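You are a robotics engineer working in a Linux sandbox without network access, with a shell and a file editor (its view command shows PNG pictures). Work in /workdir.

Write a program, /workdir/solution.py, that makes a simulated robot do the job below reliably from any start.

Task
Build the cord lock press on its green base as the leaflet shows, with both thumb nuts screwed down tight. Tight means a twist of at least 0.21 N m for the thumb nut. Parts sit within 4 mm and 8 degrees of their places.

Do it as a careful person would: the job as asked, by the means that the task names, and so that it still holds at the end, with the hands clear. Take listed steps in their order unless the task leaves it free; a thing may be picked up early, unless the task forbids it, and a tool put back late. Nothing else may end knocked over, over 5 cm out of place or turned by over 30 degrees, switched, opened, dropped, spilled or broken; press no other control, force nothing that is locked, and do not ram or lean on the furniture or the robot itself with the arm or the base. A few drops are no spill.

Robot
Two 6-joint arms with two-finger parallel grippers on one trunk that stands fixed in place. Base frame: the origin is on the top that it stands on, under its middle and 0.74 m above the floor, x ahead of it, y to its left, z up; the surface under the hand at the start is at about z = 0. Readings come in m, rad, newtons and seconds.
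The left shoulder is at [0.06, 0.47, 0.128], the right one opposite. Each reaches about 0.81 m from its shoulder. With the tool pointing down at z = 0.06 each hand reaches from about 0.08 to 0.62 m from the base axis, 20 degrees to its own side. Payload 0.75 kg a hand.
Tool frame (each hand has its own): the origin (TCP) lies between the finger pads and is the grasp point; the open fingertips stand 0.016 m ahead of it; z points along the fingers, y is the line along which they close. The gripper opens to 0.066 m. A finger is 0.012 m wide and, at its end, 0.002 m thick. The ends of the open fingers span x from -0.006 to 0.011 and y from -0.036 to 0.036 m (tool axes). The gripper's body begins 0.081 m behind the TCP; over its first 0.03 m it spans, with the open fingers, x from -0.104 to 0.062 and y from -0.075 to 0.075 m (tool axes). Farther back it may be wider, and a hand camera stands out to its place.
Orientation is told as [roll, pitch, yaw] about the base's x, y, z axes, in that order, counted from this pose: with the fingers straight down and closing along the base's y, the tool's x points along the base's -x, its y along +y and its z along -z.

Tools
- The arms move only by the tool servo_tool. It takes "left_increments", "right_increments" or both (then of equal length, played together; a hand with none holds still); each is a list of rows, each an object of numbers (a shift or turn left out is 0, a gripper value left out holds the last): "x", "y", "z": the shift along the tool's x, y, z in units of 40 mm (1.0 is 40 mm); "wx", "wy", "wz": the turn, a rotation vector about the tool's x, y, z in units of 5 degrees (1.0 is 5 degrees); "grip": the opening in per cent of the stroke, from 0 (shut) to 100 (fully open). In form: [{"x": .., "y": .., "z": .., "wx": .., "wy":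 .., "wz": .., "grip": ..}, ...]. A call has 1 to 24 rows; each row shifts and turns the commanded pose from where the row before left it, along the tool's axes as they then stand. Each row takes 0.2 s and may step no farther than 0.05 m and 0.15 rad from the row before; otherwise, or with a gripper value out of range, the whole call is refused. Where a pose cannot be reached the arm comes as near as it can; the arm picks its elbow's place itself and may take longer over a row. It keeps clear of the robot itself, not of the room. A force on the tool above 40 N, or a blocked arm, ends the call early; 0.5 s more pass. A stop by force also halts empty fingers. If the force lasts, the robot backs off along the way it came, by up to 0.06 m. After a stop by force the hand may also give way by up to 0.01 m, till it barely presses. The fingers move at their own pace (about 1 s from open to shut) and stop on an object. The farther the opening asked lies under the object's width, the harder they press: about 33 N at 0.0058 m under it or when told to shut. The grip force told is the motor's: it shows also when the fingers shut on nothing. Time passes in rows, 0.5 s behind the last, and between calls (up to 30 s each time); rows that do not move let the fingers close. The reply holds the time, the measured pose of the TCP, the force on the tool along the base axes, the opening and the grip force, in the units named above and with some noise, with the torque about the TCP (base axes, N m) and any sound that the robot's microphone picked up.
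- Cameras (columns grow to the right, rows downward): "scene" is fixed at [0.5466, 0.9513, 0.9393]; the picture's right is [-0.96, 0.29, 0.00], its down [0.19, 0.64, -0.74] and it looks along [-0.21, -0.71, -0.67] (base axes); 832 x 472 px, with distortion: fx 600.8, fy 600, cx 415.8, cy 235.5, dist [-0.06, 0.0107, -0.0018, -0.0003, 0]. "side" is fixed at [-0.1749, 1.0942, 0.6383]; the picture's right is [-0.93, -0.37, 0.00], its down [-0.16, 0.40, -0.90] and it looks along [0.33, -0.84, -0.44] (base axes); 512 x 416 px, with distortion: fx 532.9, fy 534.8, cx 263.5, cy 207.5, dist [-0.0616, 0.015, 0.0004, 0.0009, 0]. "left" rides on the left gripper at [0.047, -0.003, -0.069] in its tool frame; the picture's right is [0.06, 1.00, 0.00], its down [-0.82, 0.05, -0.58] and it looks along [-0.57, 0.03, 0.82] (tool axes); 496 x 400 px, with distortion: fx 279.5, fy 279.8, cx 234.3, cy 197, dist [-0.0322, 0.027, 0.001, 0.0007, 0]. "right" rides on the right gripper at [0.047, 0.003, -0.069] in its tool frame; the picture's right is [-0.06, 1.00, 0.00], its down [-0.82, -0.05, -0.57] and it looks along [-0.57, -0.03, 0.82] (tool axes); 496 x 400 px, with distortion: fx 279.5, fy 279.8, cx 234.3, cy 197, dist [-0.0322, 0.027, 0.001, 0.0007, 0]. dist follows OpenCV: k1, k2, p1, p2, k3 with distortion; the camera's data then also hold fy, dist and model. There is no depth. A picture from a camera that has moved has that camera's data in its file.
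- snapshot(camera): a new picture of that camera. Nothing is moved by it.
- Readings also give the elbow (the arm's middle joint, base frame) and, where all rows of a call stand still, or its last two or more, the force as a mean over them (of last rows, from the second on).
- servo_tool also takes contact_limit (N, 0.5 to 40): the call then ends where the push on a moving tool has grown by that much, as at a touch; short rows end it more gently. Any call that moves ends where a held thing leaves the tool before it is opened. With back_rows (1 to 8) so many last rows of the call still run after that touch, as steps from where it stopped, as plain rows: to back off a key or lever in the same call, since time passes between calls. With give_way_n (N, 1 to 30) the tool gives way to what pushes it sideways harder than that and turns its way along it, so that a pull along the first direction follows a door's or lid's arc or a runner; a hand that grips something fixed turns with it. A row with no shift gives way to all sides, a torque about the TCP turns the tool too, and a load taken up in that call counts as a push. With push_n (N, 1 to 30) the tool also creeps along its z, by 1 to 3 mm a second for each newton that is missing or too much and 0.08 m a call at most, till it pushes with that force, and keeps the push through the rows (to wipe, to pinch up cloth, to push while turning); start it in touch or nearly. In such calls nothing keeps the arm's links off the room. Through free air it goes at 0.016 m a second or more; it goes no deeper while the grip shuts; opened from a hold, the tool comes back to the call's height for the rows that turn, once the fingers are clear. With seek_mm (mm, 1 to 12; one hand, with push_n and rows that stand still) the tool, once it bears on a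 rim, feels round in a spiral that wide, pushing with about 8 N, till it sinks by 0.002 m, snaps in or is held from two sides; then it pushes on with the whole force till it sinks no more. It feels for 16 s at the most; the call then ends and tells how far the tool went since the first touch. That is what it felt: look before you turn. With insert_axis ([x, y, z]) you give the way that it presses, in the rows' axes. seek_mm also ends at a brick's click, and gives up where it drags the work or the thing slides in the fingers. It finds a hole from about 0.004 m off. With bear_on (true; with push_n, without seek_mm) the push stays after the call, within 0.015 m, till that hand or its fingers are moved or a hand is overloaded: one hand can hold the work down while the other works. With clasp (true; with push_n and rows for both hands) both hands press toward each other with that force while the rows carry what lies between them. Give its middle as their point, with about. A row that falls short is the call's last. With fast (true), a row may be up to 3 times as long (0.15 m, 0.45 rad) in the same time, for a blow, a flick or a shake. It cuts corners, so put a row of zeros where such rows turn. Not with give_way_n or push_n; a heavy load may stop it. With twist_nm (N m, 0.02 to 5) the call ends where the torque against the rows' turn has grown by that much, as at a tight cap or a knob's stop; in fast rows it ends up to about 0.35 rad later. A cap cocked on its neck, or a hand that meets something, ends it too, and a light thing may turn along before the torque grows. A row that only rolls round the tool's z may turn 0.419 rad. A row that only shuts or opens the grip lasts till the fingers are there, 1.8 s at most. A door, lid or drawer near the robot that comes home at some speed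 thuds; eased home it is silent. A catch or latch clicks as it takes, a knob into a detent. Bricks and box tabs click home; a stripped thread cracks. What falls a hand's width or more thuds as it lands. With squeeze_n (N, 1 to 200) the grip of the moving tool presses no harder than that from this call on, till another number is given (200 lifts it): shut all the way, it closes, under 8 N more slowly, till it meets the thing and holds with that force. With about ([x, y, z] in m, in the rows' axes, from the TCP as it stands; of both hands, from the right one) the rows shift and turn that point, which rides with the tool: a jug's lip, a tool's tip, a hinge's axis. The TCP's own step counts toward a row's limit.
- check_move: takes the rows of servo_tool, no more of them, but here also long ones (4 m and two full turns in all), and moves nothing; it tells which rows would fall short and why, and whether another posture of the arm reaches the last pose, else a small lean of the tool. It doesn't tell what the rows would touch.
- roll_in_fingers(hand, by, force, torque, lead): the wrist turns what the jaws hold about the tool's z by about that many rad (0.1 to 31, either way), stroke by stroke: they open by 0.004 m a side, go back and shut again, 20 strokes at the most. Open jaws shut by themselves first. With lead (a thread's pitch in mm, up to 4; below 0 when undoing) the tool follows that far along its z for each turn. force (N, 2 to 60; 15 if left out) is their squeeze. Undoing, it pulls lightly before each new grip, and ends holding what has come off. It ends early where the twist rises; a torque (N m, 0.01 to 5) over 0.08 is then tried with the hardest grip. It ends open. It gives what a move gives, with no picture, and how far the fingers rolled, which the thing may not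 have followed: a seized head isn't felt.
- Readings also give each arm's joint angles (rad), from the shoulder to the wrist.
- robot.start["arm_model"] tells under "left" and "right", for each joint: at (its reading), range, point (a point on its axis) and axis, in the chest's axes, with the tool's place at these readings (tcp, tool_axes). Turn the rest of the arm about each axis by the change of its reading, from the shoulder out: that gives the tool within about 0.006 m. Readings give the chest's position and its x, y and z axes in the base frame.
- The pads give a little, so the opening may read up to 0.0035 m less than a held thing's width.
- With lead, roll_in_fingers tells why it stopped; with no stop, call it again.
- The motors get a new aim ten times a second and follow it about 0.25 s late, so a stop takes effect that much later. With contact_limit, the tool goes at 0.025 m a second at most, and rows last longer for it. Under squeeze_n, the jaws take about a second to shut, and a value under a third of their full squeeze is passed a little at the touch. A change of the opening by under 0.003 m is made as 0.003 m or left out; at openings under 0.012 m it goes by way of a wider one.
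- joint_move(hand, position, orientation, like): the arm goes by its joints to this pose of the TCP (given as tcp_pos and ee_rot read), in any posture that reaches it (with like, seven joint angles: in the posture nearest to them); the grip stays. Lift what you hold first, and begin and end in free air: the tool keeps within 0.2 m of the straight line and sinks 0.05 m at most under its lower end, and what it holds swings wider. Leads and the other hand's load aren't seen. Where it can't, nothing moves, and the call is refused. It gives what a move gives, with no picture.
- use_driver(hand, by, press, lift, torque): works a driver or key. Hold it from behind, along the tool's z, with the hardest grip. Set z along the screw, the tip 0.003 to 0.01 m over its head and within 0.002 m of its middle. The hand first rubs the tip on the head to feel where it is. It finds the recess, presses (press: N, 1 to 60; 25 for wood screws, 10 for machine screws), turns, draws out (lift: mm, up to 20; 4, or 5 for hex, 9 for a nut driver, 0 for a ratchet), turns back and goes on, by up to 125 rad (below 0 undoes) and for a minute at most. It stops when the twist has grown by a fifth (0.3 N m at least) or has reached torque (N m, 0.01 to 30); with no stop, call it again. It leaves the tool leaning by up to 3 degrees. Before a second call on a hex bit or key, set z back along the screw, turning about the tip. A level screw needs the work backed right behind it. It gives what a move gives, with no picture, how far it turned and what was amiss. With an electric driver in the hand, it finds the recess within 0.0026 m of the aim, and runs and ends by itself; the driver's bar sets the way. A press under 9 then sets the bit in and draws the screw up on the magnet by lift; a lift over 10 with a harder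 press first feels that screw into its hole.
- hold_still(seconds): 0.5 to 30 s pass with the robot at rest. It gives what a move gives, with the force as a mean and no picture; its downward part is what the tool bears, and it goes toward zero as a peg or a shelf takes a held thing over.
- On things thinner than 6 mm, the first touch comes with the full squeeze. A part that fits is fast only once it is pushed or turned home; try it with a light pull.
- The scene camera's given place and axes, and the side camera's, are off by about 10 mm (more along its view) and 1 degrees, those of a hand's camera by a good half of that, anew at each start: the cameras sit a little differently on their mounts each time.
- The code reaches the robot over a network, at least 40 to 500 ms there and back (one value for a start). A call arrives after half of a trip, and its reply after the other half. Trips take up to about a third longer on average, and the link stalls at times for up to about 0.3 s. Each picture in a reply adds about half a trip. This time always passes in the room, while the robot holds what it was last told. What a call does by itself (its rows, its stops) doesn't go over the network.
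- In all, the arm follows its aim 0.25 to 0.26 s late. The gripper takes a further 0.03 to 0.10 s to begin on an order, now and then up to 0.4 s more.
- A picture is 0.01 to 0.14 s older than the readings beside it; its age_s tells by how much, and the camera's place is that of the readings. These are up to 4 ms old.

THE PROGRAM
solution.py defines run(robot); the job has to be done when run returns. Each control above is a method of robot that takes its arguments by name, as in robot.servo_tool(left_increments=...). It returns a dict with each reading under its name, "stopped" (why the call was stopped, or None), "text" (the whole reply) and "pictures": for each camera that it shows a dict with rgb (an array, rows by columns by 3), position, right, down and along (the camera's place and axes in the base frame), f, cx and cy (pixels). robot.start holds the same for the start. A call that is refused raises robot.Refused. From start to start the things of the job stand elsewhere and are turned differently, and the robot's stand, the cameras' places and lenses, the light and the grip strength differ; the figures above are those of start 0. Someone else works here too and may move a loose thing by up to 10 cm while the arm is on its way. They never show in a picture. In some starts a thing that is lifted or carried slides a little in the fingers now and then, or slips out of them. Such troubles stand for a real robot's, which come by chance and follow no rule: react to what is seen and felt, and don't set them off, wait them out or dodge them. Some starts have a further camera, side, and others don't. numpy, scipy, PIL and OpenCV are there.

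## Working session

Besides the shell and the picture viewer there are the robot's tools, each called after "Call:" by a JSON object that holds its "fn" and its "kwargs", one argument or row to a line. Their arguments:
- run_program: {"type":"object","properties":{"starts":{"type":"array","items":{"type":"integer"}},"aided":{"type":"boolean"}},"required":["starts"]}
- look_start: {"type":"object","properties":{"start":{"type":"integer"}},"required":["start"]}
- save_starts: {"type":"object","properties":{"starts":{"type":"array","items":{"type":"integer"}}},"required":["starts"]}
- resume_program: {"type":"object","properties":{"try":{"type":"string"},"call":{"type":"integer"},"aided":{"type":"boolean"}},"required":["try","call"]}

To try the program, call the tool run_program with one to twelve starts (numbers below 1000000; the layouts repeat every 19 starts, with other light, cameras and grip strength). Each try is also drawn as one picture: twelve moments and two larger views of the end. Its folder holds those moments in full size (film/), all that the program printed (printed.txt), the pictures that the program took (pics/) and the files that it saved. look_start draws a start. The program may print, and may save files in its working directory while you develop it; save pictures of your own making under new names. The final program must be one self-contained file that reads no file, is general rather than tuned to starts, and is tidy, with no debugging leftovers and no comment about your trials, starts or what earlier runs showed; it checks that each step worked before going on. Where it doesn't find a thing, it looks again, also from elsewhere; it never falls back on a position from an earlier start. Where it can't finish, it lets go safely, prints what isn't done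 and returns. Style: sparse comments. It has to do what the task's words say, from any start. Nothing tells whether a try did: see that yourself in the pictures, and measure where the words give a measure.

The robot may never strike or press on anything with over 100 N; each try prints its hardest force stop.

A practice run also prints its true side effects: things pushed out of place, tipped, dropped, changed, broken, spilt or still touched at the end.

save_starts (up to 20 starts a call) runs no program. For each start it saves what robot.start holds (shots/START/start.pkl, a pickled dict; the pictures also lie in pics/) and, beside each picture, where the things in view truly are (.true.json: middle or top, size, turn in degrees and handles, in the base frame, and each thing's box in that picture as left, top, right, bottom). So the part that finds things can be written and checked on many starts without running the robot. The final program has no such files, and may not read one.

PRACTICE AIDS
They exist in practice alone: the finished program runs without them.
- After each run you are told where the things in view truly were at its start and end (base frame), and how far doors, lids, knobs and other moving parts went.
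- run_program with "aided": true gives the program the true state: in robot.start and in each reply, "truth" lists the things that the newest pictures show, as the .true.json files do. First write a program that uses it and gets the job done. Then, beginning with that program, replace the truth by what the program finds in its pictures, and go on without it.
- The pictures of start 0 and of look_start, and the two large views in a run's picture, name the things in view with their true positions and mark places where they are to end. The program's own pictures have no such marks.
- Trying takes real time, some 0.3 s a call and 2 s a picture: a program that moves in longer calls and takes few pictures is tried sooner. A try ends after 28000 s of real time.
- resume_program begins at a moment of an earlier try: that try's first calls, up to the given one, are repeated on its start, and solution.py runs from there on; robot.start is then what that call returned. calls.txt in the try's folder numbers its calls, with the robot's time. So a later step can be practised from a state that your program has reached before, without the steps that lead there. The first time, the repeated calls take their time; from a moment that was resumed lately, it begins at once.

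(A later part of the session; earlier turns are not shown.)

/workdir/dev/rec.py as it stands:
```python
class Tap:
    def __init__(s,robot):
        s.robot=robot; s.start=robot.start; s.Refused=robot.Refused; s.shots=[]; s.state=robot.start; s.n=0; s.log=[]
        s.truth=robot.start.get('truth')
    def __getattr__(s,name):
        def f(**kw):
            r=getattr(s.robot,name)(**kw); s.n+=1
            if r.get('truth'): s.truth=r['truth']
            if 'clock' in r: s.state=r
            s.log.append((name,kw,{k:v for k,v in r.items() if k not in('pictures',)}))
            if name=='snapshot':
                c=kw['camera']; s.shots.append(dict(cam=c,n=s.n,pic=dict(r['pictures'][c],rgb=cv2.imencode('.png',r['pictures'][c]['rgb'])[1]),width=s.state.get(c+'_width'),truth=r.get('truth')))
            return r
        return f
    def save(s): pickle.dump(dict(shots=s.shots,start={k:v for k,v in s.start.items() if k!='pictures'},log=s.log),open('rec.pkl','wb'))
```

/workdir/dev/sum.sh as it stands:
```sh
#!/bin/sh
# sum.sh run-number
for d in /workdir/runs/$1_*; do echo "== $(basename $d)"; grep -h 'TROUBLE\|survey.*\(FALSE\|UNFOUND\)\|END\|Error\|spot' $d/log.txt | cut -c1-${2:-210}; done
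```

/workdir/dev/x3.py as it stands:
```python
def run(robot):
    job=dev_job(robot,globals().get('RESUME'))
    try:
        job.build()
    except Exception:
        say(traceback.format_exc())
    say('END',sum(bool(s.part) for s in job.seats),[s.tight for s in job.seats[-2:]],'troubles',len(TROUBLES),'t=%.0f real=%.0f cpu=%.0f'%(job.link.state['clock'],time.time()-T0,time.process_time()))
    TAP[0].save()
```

Call:
{"fn": "run_program", "kwargs": {
  "starts": [0,1,3,5,6,7],
  "aided": true
}}

```text
start 0: the program ran to its end; ended at 958 s after 671 calls; force stops 0; side effects: pr base is still touched; pr nest3 is still touched; picture: runs/016_start0/film.png
truly, at the start (base frame, m): press base middle [0.314, 0.015, 0.067], turned 82.0 degrees; press nest middle [0.289, 0.317, 0.013], turned 5.0 degrees; brass punch middle [0.397, -0.107, 0.019], turned -34.0 degrees; press nest middle [0.205, 0.026, 0.013], turned 68.0 degrees; brass punch middle [0.078, -0.098, 0.019], turned 150.0 degrees; press nest middle [0.407, 0.315, 0.013], turned -178.0 degrees; brass punch middle [0.522, -0.236, 0.019], turned -180.0 degrees; stop collar middle [0.392, 0.201, 0.01], turned 31.0 degrees; return spring middle [0.291, 0.146, 0.023], turned -51.0 degrees; stop collar middle [0.215, 0.231, 0.01], turned 116.0 degrees; return spring middle [0.322, 0.23, 0.023], turned 3.0 degrees; punch plate middle [0.151, 0.105, 0.006], turned 179.0 degrees; palm bar middle [0.414, 0.059, 0.007], turned -87.0 degrees; thumb nut middle [0.269, -0.138, 0.007], turned -151.0 degrees; thumb nut middle [0.332, -0.223, 0.007], turned -16.0 degrees; punch holder middle [0.154, -0.107, 0.012], turned -17.0 degrees
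truly, at the end (base frame, m): press base middle [0.314, 0.015, 0.067], turned 82.0 degrees; press nest middle [0.289, 0.317, 0.013], turned 5.0 degrees; brass punch middle [0.397, -0.107, 0.019], turned -34.0 degrees; press nest middle [0.314, 0.015, 0.028], turned -176.0 degrees; brass punch middle [0.078, -0.098, 0.019], turned 150.0 degrees; press nest middle [0.31, -0.021, 0.033], turned 102.0 degrees; brass punch middle [0.522, -0.236, 0.019], turned -180.0 degrees; stop collar middle [0.392, 0.201, 0.01], turned 31.0 degrees; return spring middle [0.291, 0.146, 0.023], turned -51.0 degrees; stop collar middle [0.215, 0.231, 0.01], turned 116.0 degrees; return spring middle [0.322, 0.23, 0.023], turned 3.0 degrees; punch plate middle [0.151, 0.105, 0.006], turned 179.0 degrees; palm bar middle [0.414, 0.059, 0.007], turned -87.0 degrees; thumb nut middle [0.269, -0.138, 0.007], turned -151.0 degrees; thumb nut middle [0.332, -0.223, 0.007], turned -16.0 degrees; punch holder middle [0.154, -0.107, 0.012], turned -17.0 degrees

start 1: the program ran to its end; ended at 1130 s after 609 calls; force stops 0; side effects: pr base is still touched; pr nest2 is still touched; picture: runs/016_start1/film.png
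truly, at the start (base frame, m): press base middle [0.331, -0.028, 0.067], turned -98.0 degrees; press nest middle [0.219, 0.263, 0.013], turned 17.0 degrees; brass punch middle [0.457, -0.217, 0.019], turned -144.0 degrees; press nest middle [0.41, 0.232, 0.013], turned 16.0 degrees; brass punch middle [0.397, -0.327, 0.019], turned 95.0 degrees; press nest middle [0.426, 0.33, 0.013], turned -10.0 degrees; brass punch middle [0.188, 0.1, 0.019], turned -157.0 degrees; stop collar middle [0.095, 0.11, 0.01], turned -167.0 degrees; return spring middle [0.383, 0.144, 0.023], turned -113.0 degrees; stop collar middle [0.311, 0.121, 0.01], turned -175.0 degrees; return spring middle [0.164, 0.032, 0.023], turned 121.0 degrees; punch plate middle [0.234, 0.002, 0.006], turned -89.0 degrees; palm bar middle [0.447, -0.035, 0.007], turned -91.0 degrees; thumb nut middle [0.404, -0.228, 0.007], turned 99.0 degrees; thumb nut middle [0.302, -0.257, 0.007], turned -100.0 degrees; punch holder middle [0.31, -0.17, 0.012], turned 0.0 degrees
truly, at the end (base frame, m): press base middle [0.331, -0.028, 0.067], turned -98.0 degrees; press nest middle [0.331, -0.028, 0.028], turned 70.0 degrees; brass punch middle [0.457, -0.217, 0.019], turned -144.0 degrees; press nest middle [0.336, 0.006, 0.035], turned 98.0 degrees; brass punch middle [0.397, -0.327, 0.019], turned 95.0 degrees; press nest middle [0.244, 0.148, 0.013], turned 171.0 degrees; brass punch middle [0.188, 0.1, 0.019], turned -157.0 degrees; stop collar middle [0.095, 0.11, 0.01], turned -167.0 degrees; return spring middle [0.383, 0.144, 0.023], turned -113.0 degrees; stop collar middle [0.311, 0.121, 0.01], turned -175.0 degrees; return spring middle [0.164, 0.032, 0.023], turned 121.0 degrees; punch plate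 middle [0.234, 0.002, 0.006], turned -89.0 degrees; palm bar middle [0.447, -0.035, 0.007], turned -91.0 degrees; thumb nut middle [0.404, -0.228, 0.007], turned 99.0 degrees; thumb nut middle [0.302, -0.257, 0.007], turned -100.0 degrees; punch holder middle [0.31, -0.17, 0.012], turned 0.0 degrees

start 3: the program ran to its end; ended at 931 s after 568 calls; force stops 0; side effects: pr base is still touched; pr nest1 is still touched; picture: runs/016_start3/film.png
truly, at the start (base frame, m): press base middle [0.334, -0.073, 0.067], turned -86.0 degrees; press nest middle [0.205, 0.131, 0.013], turned 6.0 degrees; brass punch middle [0.185, -0.275, 0.019], turned -168.0 degrees; press nest middle [0.192, -0.012, 0.013], turned 122.0 degrees; brass punch middle [0.156, -0.069, 0.019], turned 160.0 degrees; press nest middle [0.156, 0.134, 0.013], turned 14.0 degrees; brass punch middle [0.251, 0.075, 0.019], turned -144.0 degrees; stop collar middle [0.371, 0.088, 0.01], turned 114.0 degrees; return spring middle [0.456, 0.127, 0.023], turned 88.0 degrees; stop collar middle [0.227, -0.118, 0.01], turned -1.0 degrees; return spring middle [0.252, 0.02, 0.023], turned -38.0 degrees; punch plate middle [0.096, 0.026, 0.006], turned 94.0 degrees; palm bar middle [0.42, -0.053, 0.007], turned -88.0 degrees; thumb nut middle [0.419, -0.273, 0.007], turned -157.0 degrees; thumb nut middle [0.197, -0.164, 0.007], turned -110.0 degrees; punch holder middle [0.26, -0.22, 0.012], turned 0.0 degrees
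truly, at the end (base frame, m): press base middle [0.334, -0.073, 0.067], turned -86.0 degrees; press nest middle [0.336, -0.108, 0.037], turned 4.0 degrees; brass punch middle [0.185, -0.275, 0.019], turned -168.0 degrees; press nest middle [0.334, -0.073, 0.028], turned -24.0 degrees; brass punch middle [0.156, -0.069, 0.019], turned 160.0 degrees; press nest middle [0.156, 0.134, 0.013], turned 14.0 degrees; brass punch middle [0.251, 0.075, 0.019], turned -144.0 degrees; stop collar middle [0.371, 0.088, 0.01], turned 114.0 degrees; return spring middle [0.456, 0.127, 0.023], turned 88.0 degrees; stop collar middle [0.227, -0.118, 0.01], turned -1.0 degrees; return spring middle [0.252, 0.02, 0.023], turned -38.0 degrees; punch plate middle [0.096, 0.026, 0.006], turned 94.0 degrees; palm bar middle [0.42, -0.053, 0.007], turned -88.0 degrees; thumb nut middle [0.419, -0.273, 0.007], turned -157.0 degrees; thumb nut middle [0.197, -0.164, 0.007], turned -110.0 degrees; punch holder middle [0.26, -0.22, 0.012], turned 0.0 degrees

start 5: the program ran to its end; ended at 985 s after 659 calls; force stops 0; side effects: pr base is still touched; pr nest3 is still touched; picture: runs/016_start5/film.png
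truly, at the start (base frame, m): press base middle [0.243, -0.006, 0.067], turned 176.0 degrees; press nest middle [0.11, 0.118, 0.013], turned 148.0 degrees; brass punch middle [0.399, -0.284, 0.019], turned -111.0 degrees; press nest middle [0.462, 0.203, 0.013], turned 146.0 degrees; brass punch middle [0.297, -0.09, 0.019], turned -167.0 degrees; press nest middle [0.321, 0.136, 0.013], turned -77.0 degrees; brass punch middle [0.427, 0.001, 0.019], turned 0.0 degrees; stop collar middle [0.38, 0.055, 0.01], turned -54.0 degrees; return spring middle [0.272, 0.095, 0.023], turned 122.0 degrees; stop collar middle [0.459, 0.11, 0.01], turned 47.0 degrees; return spring middle [0.327, 0.229, 0.023], turned 24.0 degrees; punch plate middle [0.174, -0.188, 0.006], turned 81.0 degrees; palm bar middle [0.498, -0.179, 0.007], turned -98.0 degrees; thumb nut middle [0.304, -0.25, 0.007], turned 9.0 degrees; thumb nut middle [0.222, -0.315, 0.007], turned -22.0 degrees; punch holder middle [0.31, -0.17, 0.012], turned 0.0 degrees
truly, at the end (base frame, m): press base middle [0.243, -0.006, 0.067], turned 176.0 degrees; press nest middle [0.237, 0.149, 0.013], turned 55.0 degrees; brass punch middle [0.399, -0.284, 0.019], turned -111.0 degrees; press nest middle [0.243, -0.007, 0.028], turned 111.0 degrees; brass punch middle [0.297, -0.09, 0.019], turned -167.0 degrees; press nest middle [0.207, -0.005, 0.032], turned 103.0 degrees; brass punch middle [0.427, 0.001, 0.019], turned 0.0 degrees; stop collar middle [0.38, 0.055, 0.01], turned -54.0 degrees; return spring middle [0.272, 0.095, 0.023], turned 122.0 degrees; stop collar middle [0.459, 0.11, 0.01], turned 47.0 degrees; return spring middle [0.327, 0.229, 0.023], turned 24.0 degrees; punch plate middle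 [0.174, -0.188, 0.006], turned 81.0 degrees; palm bar middle [0.498, -0.179, 0.007], turned -98.0 degrees; thumb nut middle [0.304, -0.25, 0.007], turned 9.0 degrees; thumb nut middle [0.222, -0.315, 0.007], turned -22.0 degrees; punch holder middle [0.31, -0.17, 0.012], turned 0.0 degrees

start 6: the program ran to its end; ended at 1388 s after 993 calls; force stops 0; side effects: pr bar is still touched; pr bar does not stay where it was left; picture: runs/016_start6/film.png
truly, at the start (base frame, m): press base middle [0.346, -0.038, 0.067], turned -86.0 degrees; press nest middle [0.139, 0.192, 0.013], turned 53.0 degrees; brass punch middle [0.227, -0.128, 0.019], turned -12.0 degrees; press nest middle [0.22, 0.089, 0.013], turned -164.0 degrees; brass punch middle [0.594, -0.249, 0.019], turned 68.0 degrees; press nest middle [0.353, 0.183, 0.013], turned 84.0 degrees; brass punch middle [0.288, -0.239, 0.019], turned -25.0 degrees; stop collar middle [0.437, 0.174, 0.01], turned -47.0 degrees; return spring middle [0.435, 0.014, 0.023], turned -22.0 degrees; stop collar middle [0.373, 0.1, 0.01], turned 145.0 degrees; return spring middle [0.272, 0.266, 0.023], turned 170.0 degrees; punch plate middle [0.189, -0.006, 0.006], turned 15.0 degrees; palm bar middle [0.445, -0.135, 0.007], turned -100.0 degrees; thumb nut middle [0.2, -0.192, 0.007], turned -23.0 degrees; thumb nut middle [0.34, -0.348, 0.007], turned -19.0 degrees; punch holder middle [0.31, -0.17, 0.012], turned 0.0 degrees
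truly, at the end (base frame, m): press base middle [0.346, -0.038, 0.067], turned -86.0 degrees; press nest middle [0.349, -0.074, 0.028], turned 73.0 degrees; brass punch middle [0.343, -0.002, 0.089], turned -24.0 degrees; press nest middle [0.346, -0.039, 0.028], turned -130.0 degrees; brass punch middle [0.346, -0.039, 0.089], turned 170.0 degrees; press nest middle [0.344, -0.003, 0.028], turned 166.0 degrees; brass punch middle [0.348, -0.075, 0.089], turned -111.0 degrees; stop collar middle [0.352, -0.11, 0.032], turned 38.0 degrees; return spring middle [0.351, -0.11, 0.064], turned -154.0 degrees; stop collar middle [0.342, 0.033, 0.032], turned 165.0 degrees; return spring middle [0.341, 0.035, 0.064], turned -170.0 degrees; punch plate middle [0.346, -0.039, 0.092], turned 94.0 degrees; palm bar middle [0.393, -0.064, 0.163], turned -86.0 degrees; thumb nut middle [0.2, -0.192, 0.007], turned -23.0 degrees; thumb nut middle [0.34, -0.348, 0.007], turned -19.0 degrees; punch holder middle [0.31, -0.17, 0.012], turned 0.0 degrees

start 7: the program ran to its end; ended at 1249 s after 887 calls; force stops 0; side effects: none; picture: runs/016_start7/film.png
truly, at the start (base frame, m): press base middle [0.345, -0.079, 0.067], turned -101.0 degrees; press nest middle [0.39, 0.063, 0.013], turned 29.0 degrees; brass punch middle [0.167, -0.153, 0.019], turned 82.0 degrees; press nest middle [0.492, 0.022, 0.013], turned 170.0 degrees; brass punch middle [0.392, -0.43, 0.019], turned 74.0 degrees; press nest middle [0.212, -0.086, 0.013], turned -28.0 degrees; brass punch middle [0.399, -0.219, 0.019], turned 68.0 degrees; stop collar middle [0.073, -0.04, 0.01], turned -131.0 degrees; return spring middle [0.443, 0.062, 0.023], turned -124.0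 degrees; stop collar middle [0.475, 0.12, 0.01], turned 121.0 degrees; return spring middle [0.507, -0.214, 0.023], turned -112.0 degrees; punch plate middle [0.246, 0.042, 0.006], turned 89.0 degrees; palm bar middle [0.447, -0.1, 0.007], turned -93.0 degrees; thumb nut middle [0.445, -0.306, 0.007], turned -60.0 degrees; thumb nut middle [0.261, -0.384, 0.007], turned -34.0 degrees; punch holder middle [0.31, -0.27, 0.012], turned 0.0 degrees
truly, at the end (base frame, m): press base middle [0.343, -0.079, 0.067], turned -100.0 degrees; press nest middle [0.337, -0.114, 0.028], turned -25.0 degrees; brass punch middle [0.342, -0.079, 0.089], turned -24.0 degrees; press nest middle [0.35, -0.043, 0.028], turned -170.0 degrees; brass punch middle [0.349, -0.044, 0.089], turned -107.0 degrees; press nest middle [0.344, -0.079, 0.028], turned -142.0 degrees; brass punch middle [0.337, -0.114, 0.089], turned -124.0 degrees; stop collar middle [0.331, -0.15, 0.032], turned 158.0 degrees; return spring middle [0.354, -0.007, 0.064], turned -151.0 degrees; stop collar middle [0.355, -0.008, 0.032], turned 81.0 degrees; return spring middle [0.332, -0.151, 0.064], turned -32.0 degrees; punch plate middle [0.343, -0.079, 0.092], turned 80.0 degrees; palm bar middle [0.344, -0.079, 0.115], turned -100.0 degrees; thumb nut middle [0.331, -0.15, 0.128], turned 80.0 degrees; thumb nut middle [0.355, -0.008, 0.129], turned 56.0 degrees; large housing middle [0.26, 0.39, 0.018], turned -85.0 degrees
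```

```bash
cd /workdir; dev/sum.sh 016
```

```text
== 016_start0
[178] TROUBLE the nest does not go in
[183] spot 1.3338 [0.21 0.  ]
[296] TROUBLE the nest does not go in
[301] spot 1.3348 [0.21 0.  ]
[413] TROUBLE the nest does not go in
[418] spot 1.3329 [0.21 0.  ]
[537] TROUBLE the nest does not go in
[542] spot 1.3341 [0.21 0.  ]
[671] TROUBLE the nest does not go in
    if len(TROUBLES)>MAXT: raise KeyError('too many')
KeyError: 'too many'
[671] END 1 [False, False] troubles 5 t=958 real=1068 cpu=149
== 016_start1
[136] TROUBLE the nest does not go in
[141] spot 1.2744 [0.44 0.13]
[249] TROUBLE the nest does not go in
[254] spot 1.2751 [0.44 0.13]
[361] TROUBLE the nest does not go in
[366] spot 1.2603 [0.24 0.15]
[484] TROUBLE the nest does not go in
[489] spot 1.2745 [0.44 0.13]
[609] TROUBLE the nest does not go in
    if len(TROUBLES)>MAXT: raise KeyError('too many')
KeyError: 'too many'
[609] END 1 [False, False] troubles 5 t=1130 real=1160 cpu=162
== 016_start3
[145] TROUBLE the nest does not go in
[150] spot 1.3225 [ 0.21 -0.05]
[204] survey 16 clutter 1674 UNFOUND press nest [0.334, -0.073, 0.028] yaw -24.0 tilt 0
[266] TROUBLE the nest does not go in
[271] spot 1.2974 [ 0.21 -0.05]
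[325] survey 17 clutter 1434 UNFOUND press nest [0.334, -0.073, 0.028] yaw -24.0 tilt 0
[389] TROUBLE the nest does not go in
[394] spot 1.2978 [ 0.21 -0.05]
[450] survey 17 clutter 1448 UNFOUND press nest [0.334, -0.073, 0.028] yaw -24.0 tilt 0
[452] TROUBLE the nest is not where it was
[501] survey 17 clutter 1446 UNFOUND press nest [0.334, -0.073, 0.028] yaw -24.0 tilt 0
[568] TROUBLE the nest does not go in
    if len(TROUBLES)>MAXT: raise KeyError('too many')
KeyError: 'too many'
[568] END 1 [False, False] troubles 5 t=930 real=1046 cpu=152
== 016_start5
[149] TROUBLE the nest does not go in
[154] spot 1.32 [0.19 0.1 ]
[273] TROUBLE the nest does not go in
[278] spot 1.321 [0.19 0.1 ]
[399] TROUBLE the nest does not go in
[404] spot 1.2702 [0.24 0.15]
[519] TROUBLE the nest does not go in
[524] spot 1.322 [0.19 0.1 ]
[659] TROUBLE the nest does not go in
    if len(TROUBLES)>MAXT: raise KeyError('too many')
KeyError: 'too many'
[659] END 1 [False, False] troubles 5 t=985 real=1080 cpu=147
== 016_start6
[165] TROUBLE the nest does not go in
[170] spot 1.3006 [0.27 0.1 ]
[299] TROUBLE the nest does not go in
[304] spot 1.2867 [0.44 0.1 ]
[680] TROUBLE the right arm stopped in row 3 (right hand): the held thing left the tool; the commanded pose is now the measured one
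[920] TROUBLE the base is not where it was
[921] spot 1.2572 [ 0.44 -0.12]
[993] TROUBLE the base is not where it was
    if len(TROUBLES)>MAXT: raise KeyError('too many')
KeyError: 'too many'
[993] END 11 [False, False] troubles 5 t=1388 real=1549 cpu=182
== 016_start7
[586] TROUBLE the base is not where it was
[588] spot 1.3614 [ 0.24 -0.02]
[887] END 14 [True, True] troubles 1 t=1249 real=1697 cpu=102
```

```bash
cd /workdir; awk -F'[][]' '$2>=84 && $2<=146' runs/016_start3/log.txt | grep -v 'route.* 0.0$' | cut -c1-200; ls runs/016_start3/ov | head -20 | tr '\n' ' '
```

```text
[86] look nest=True [201.66 130.21  -0.1 ] T[0.205, 0.131, 0.013] 6.0 0 missing: []
[86]   trim n=0 [ 0.69 -0.07  6.17]
[87] gripped 0.0248 33.3
[90] look nest=True hand [ 1.33  0.35 28.03] axis [  0.8   -0.38 -57.29] missing: []
[90] place -0.036 0.3215 0.2618 0
[94] look nest=True hand [ 1.52  0.3  27.65] axis [  1.03  -0.27 -57.29] base=True [329.2  -75.83   0.19] -87.1 T[0.334, -0.073, 0.067] -86.0 0 missing: []
[97]   trim n=1 [ 0.35 -1.18  2.89]
[98] look nest=True hand [ 1.6   0.28 27.39] axis [  1.18  -0.2  -57.28] base=True [329.2  -77.17   0.21] -87.1 T[0.334, -0.073, 0.067] -86.0 0 missing: []
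[104]   trim n=6 [ 0.33 -1.    6.28]
[105]   at [-0.95  1.38  0.82] F [-6.6, 12.0, -1.3] lag [ 6.98 19.38  0.35  0.37 -2.75 -0.88]
[109]   at [ 1.39 -3.    7.27] F [3.8, -8.8, 16.4] lag [-2.63 43.27 28.96  0.62 -0.53  9.41]
[114]   trim n=4 [ 0.53 -1.43  4.64]
[115] look nest=True hand [ 1.61  0.29 27.38] axis [  1.16  -0.14 -57.28] base=True [329.46 -76.57   0.22] -87.0 T[0.334, -0.073, 0.067] -86.0 0 missing: []
[118]   trim n=3 [ 0.32 -1.61  3.67]
[119]   at [1.29 0.73 2.42] F [-3.0, 4.8, 3.5] lag [-2.98 23.67  5.31 -1.72 -1.81  7.48]
[123]   at [ 1.28 -0.83  7.89] F [-5.2, 9.2, 16.0] lag [ 11.52  47.28  23.05  -1.76 -12.43  -1.17]
[132]   trim n=8 [ 0.38 -3.39  2.74]
[133] look nest=True hand [ 1.62  0.28 27.38] axis [  1.2   -0.13 -57.28] base=True [329.3  -77.38   0.23] -87.1 T[0.334, -0.073, 0.067] -86.0 0 missing: []
[141]   trim n=8 [ 1.96 -4.9  10.13]
[145]   at [-0.41  0.15  6.4 ] F [-4.3, 10.3, 11.6] lag [ 6.4  44.29  8.47  1.39 -4.7  10.04]
[145] TROUBLE the nest does not go in
0044.jpg 0050.jpg 0054.jpg 0057.jpg 0061.jpg 0074.jpg 0077.jpg 0081.jpg 0086.jpg 0090.jpg 0094.jpg 0098.jpg 0115.jpg 0133.jpg 0154.jpg 0162.jpg 0206.jpg 0212.jpg 0221.jpg 0225.jpg 
```

```bash
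cd /workdir; ls; wc -l src/*.py; ls dev runs; cat dev/dev.sh dev/res.sh dev/sum.sh dev/build.sh
```

```text
__pycache__
dev
pics
runs
shots
solution.py
src
start0
  128 src/a_geom.py
  438 src/b_vision.py
  151 src/c_map.py
  164 src/d_find.py
  139 src/e_arm.py
  114 src/f_room.py
  511 src/g_job.py
   34 src/y_tools.py
 1679 total
dev:
__pycache__
_r.py
all.py
ba0.py
build.sh
core0.py
dev.sh
e1.py
e2.py
e3.py
e4.py
e5.py
e6.py
e7.py
e8.py
e9.py
fing0.py
fing1.py
g0.png
g1.png
g2.png
hooks.py
lay.py
lay.txt
lib.py
lib0.py
mont.py
poses.pkl
rec.py
res.sh
sum.sh
t1.py
t2.py
t3.py
t4.py
t5.py
v.png
v0.png
v2.png
v5.png
x1.py
x2.py
x3.py
x4.py
x5.py

runs:
002_start0
003_start0
004_start0
004_start3
004_start8
005_start8
006_start0
006_start1
006_start2
006_start3
006_start4
006_start5
006_start6
006_start7
006_start8
006_start9
007_start7
008_start4
009_start4
010_start4
011_start4
012_start4
013_start4
014_start4
015_start4
016_start0
016_start1
016_start3
016_start5
016_start6
016_start7
#!/bin/sh
cd /workdir; dev/build.sh src/y_tools.py dev/rec.py dev/hooks.py dev/x3.py
#!/bin/sh
# res.sh try call [script]
cd /workdir; echo "RESUME='/workdir/runs/$1/ck/$2.pkl'" > dev/_r.py; dev/build.sh src/y_tools.py dev/rec.py dev/hooks.py dev/_r.py ${3:-dev/x3.py}
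#!/bin/sh
# sum.sh run-number
for d in /workdir/runs/$1_*; do echo "== $(basename $d)"; grep -h 'TROUBLE\|survey.*\(FALSE\|UNFOUND\)\|END\|Error\|spot' $d/log.txt | cut -c1-${2:-210}; done
#!/bin/sh
# build.sh [extra files]: solution.py = program sections + extras
cd /workdir; cat src/[a-x]_*.py "$@" > solution.py; python -m py_compile solution.py
```

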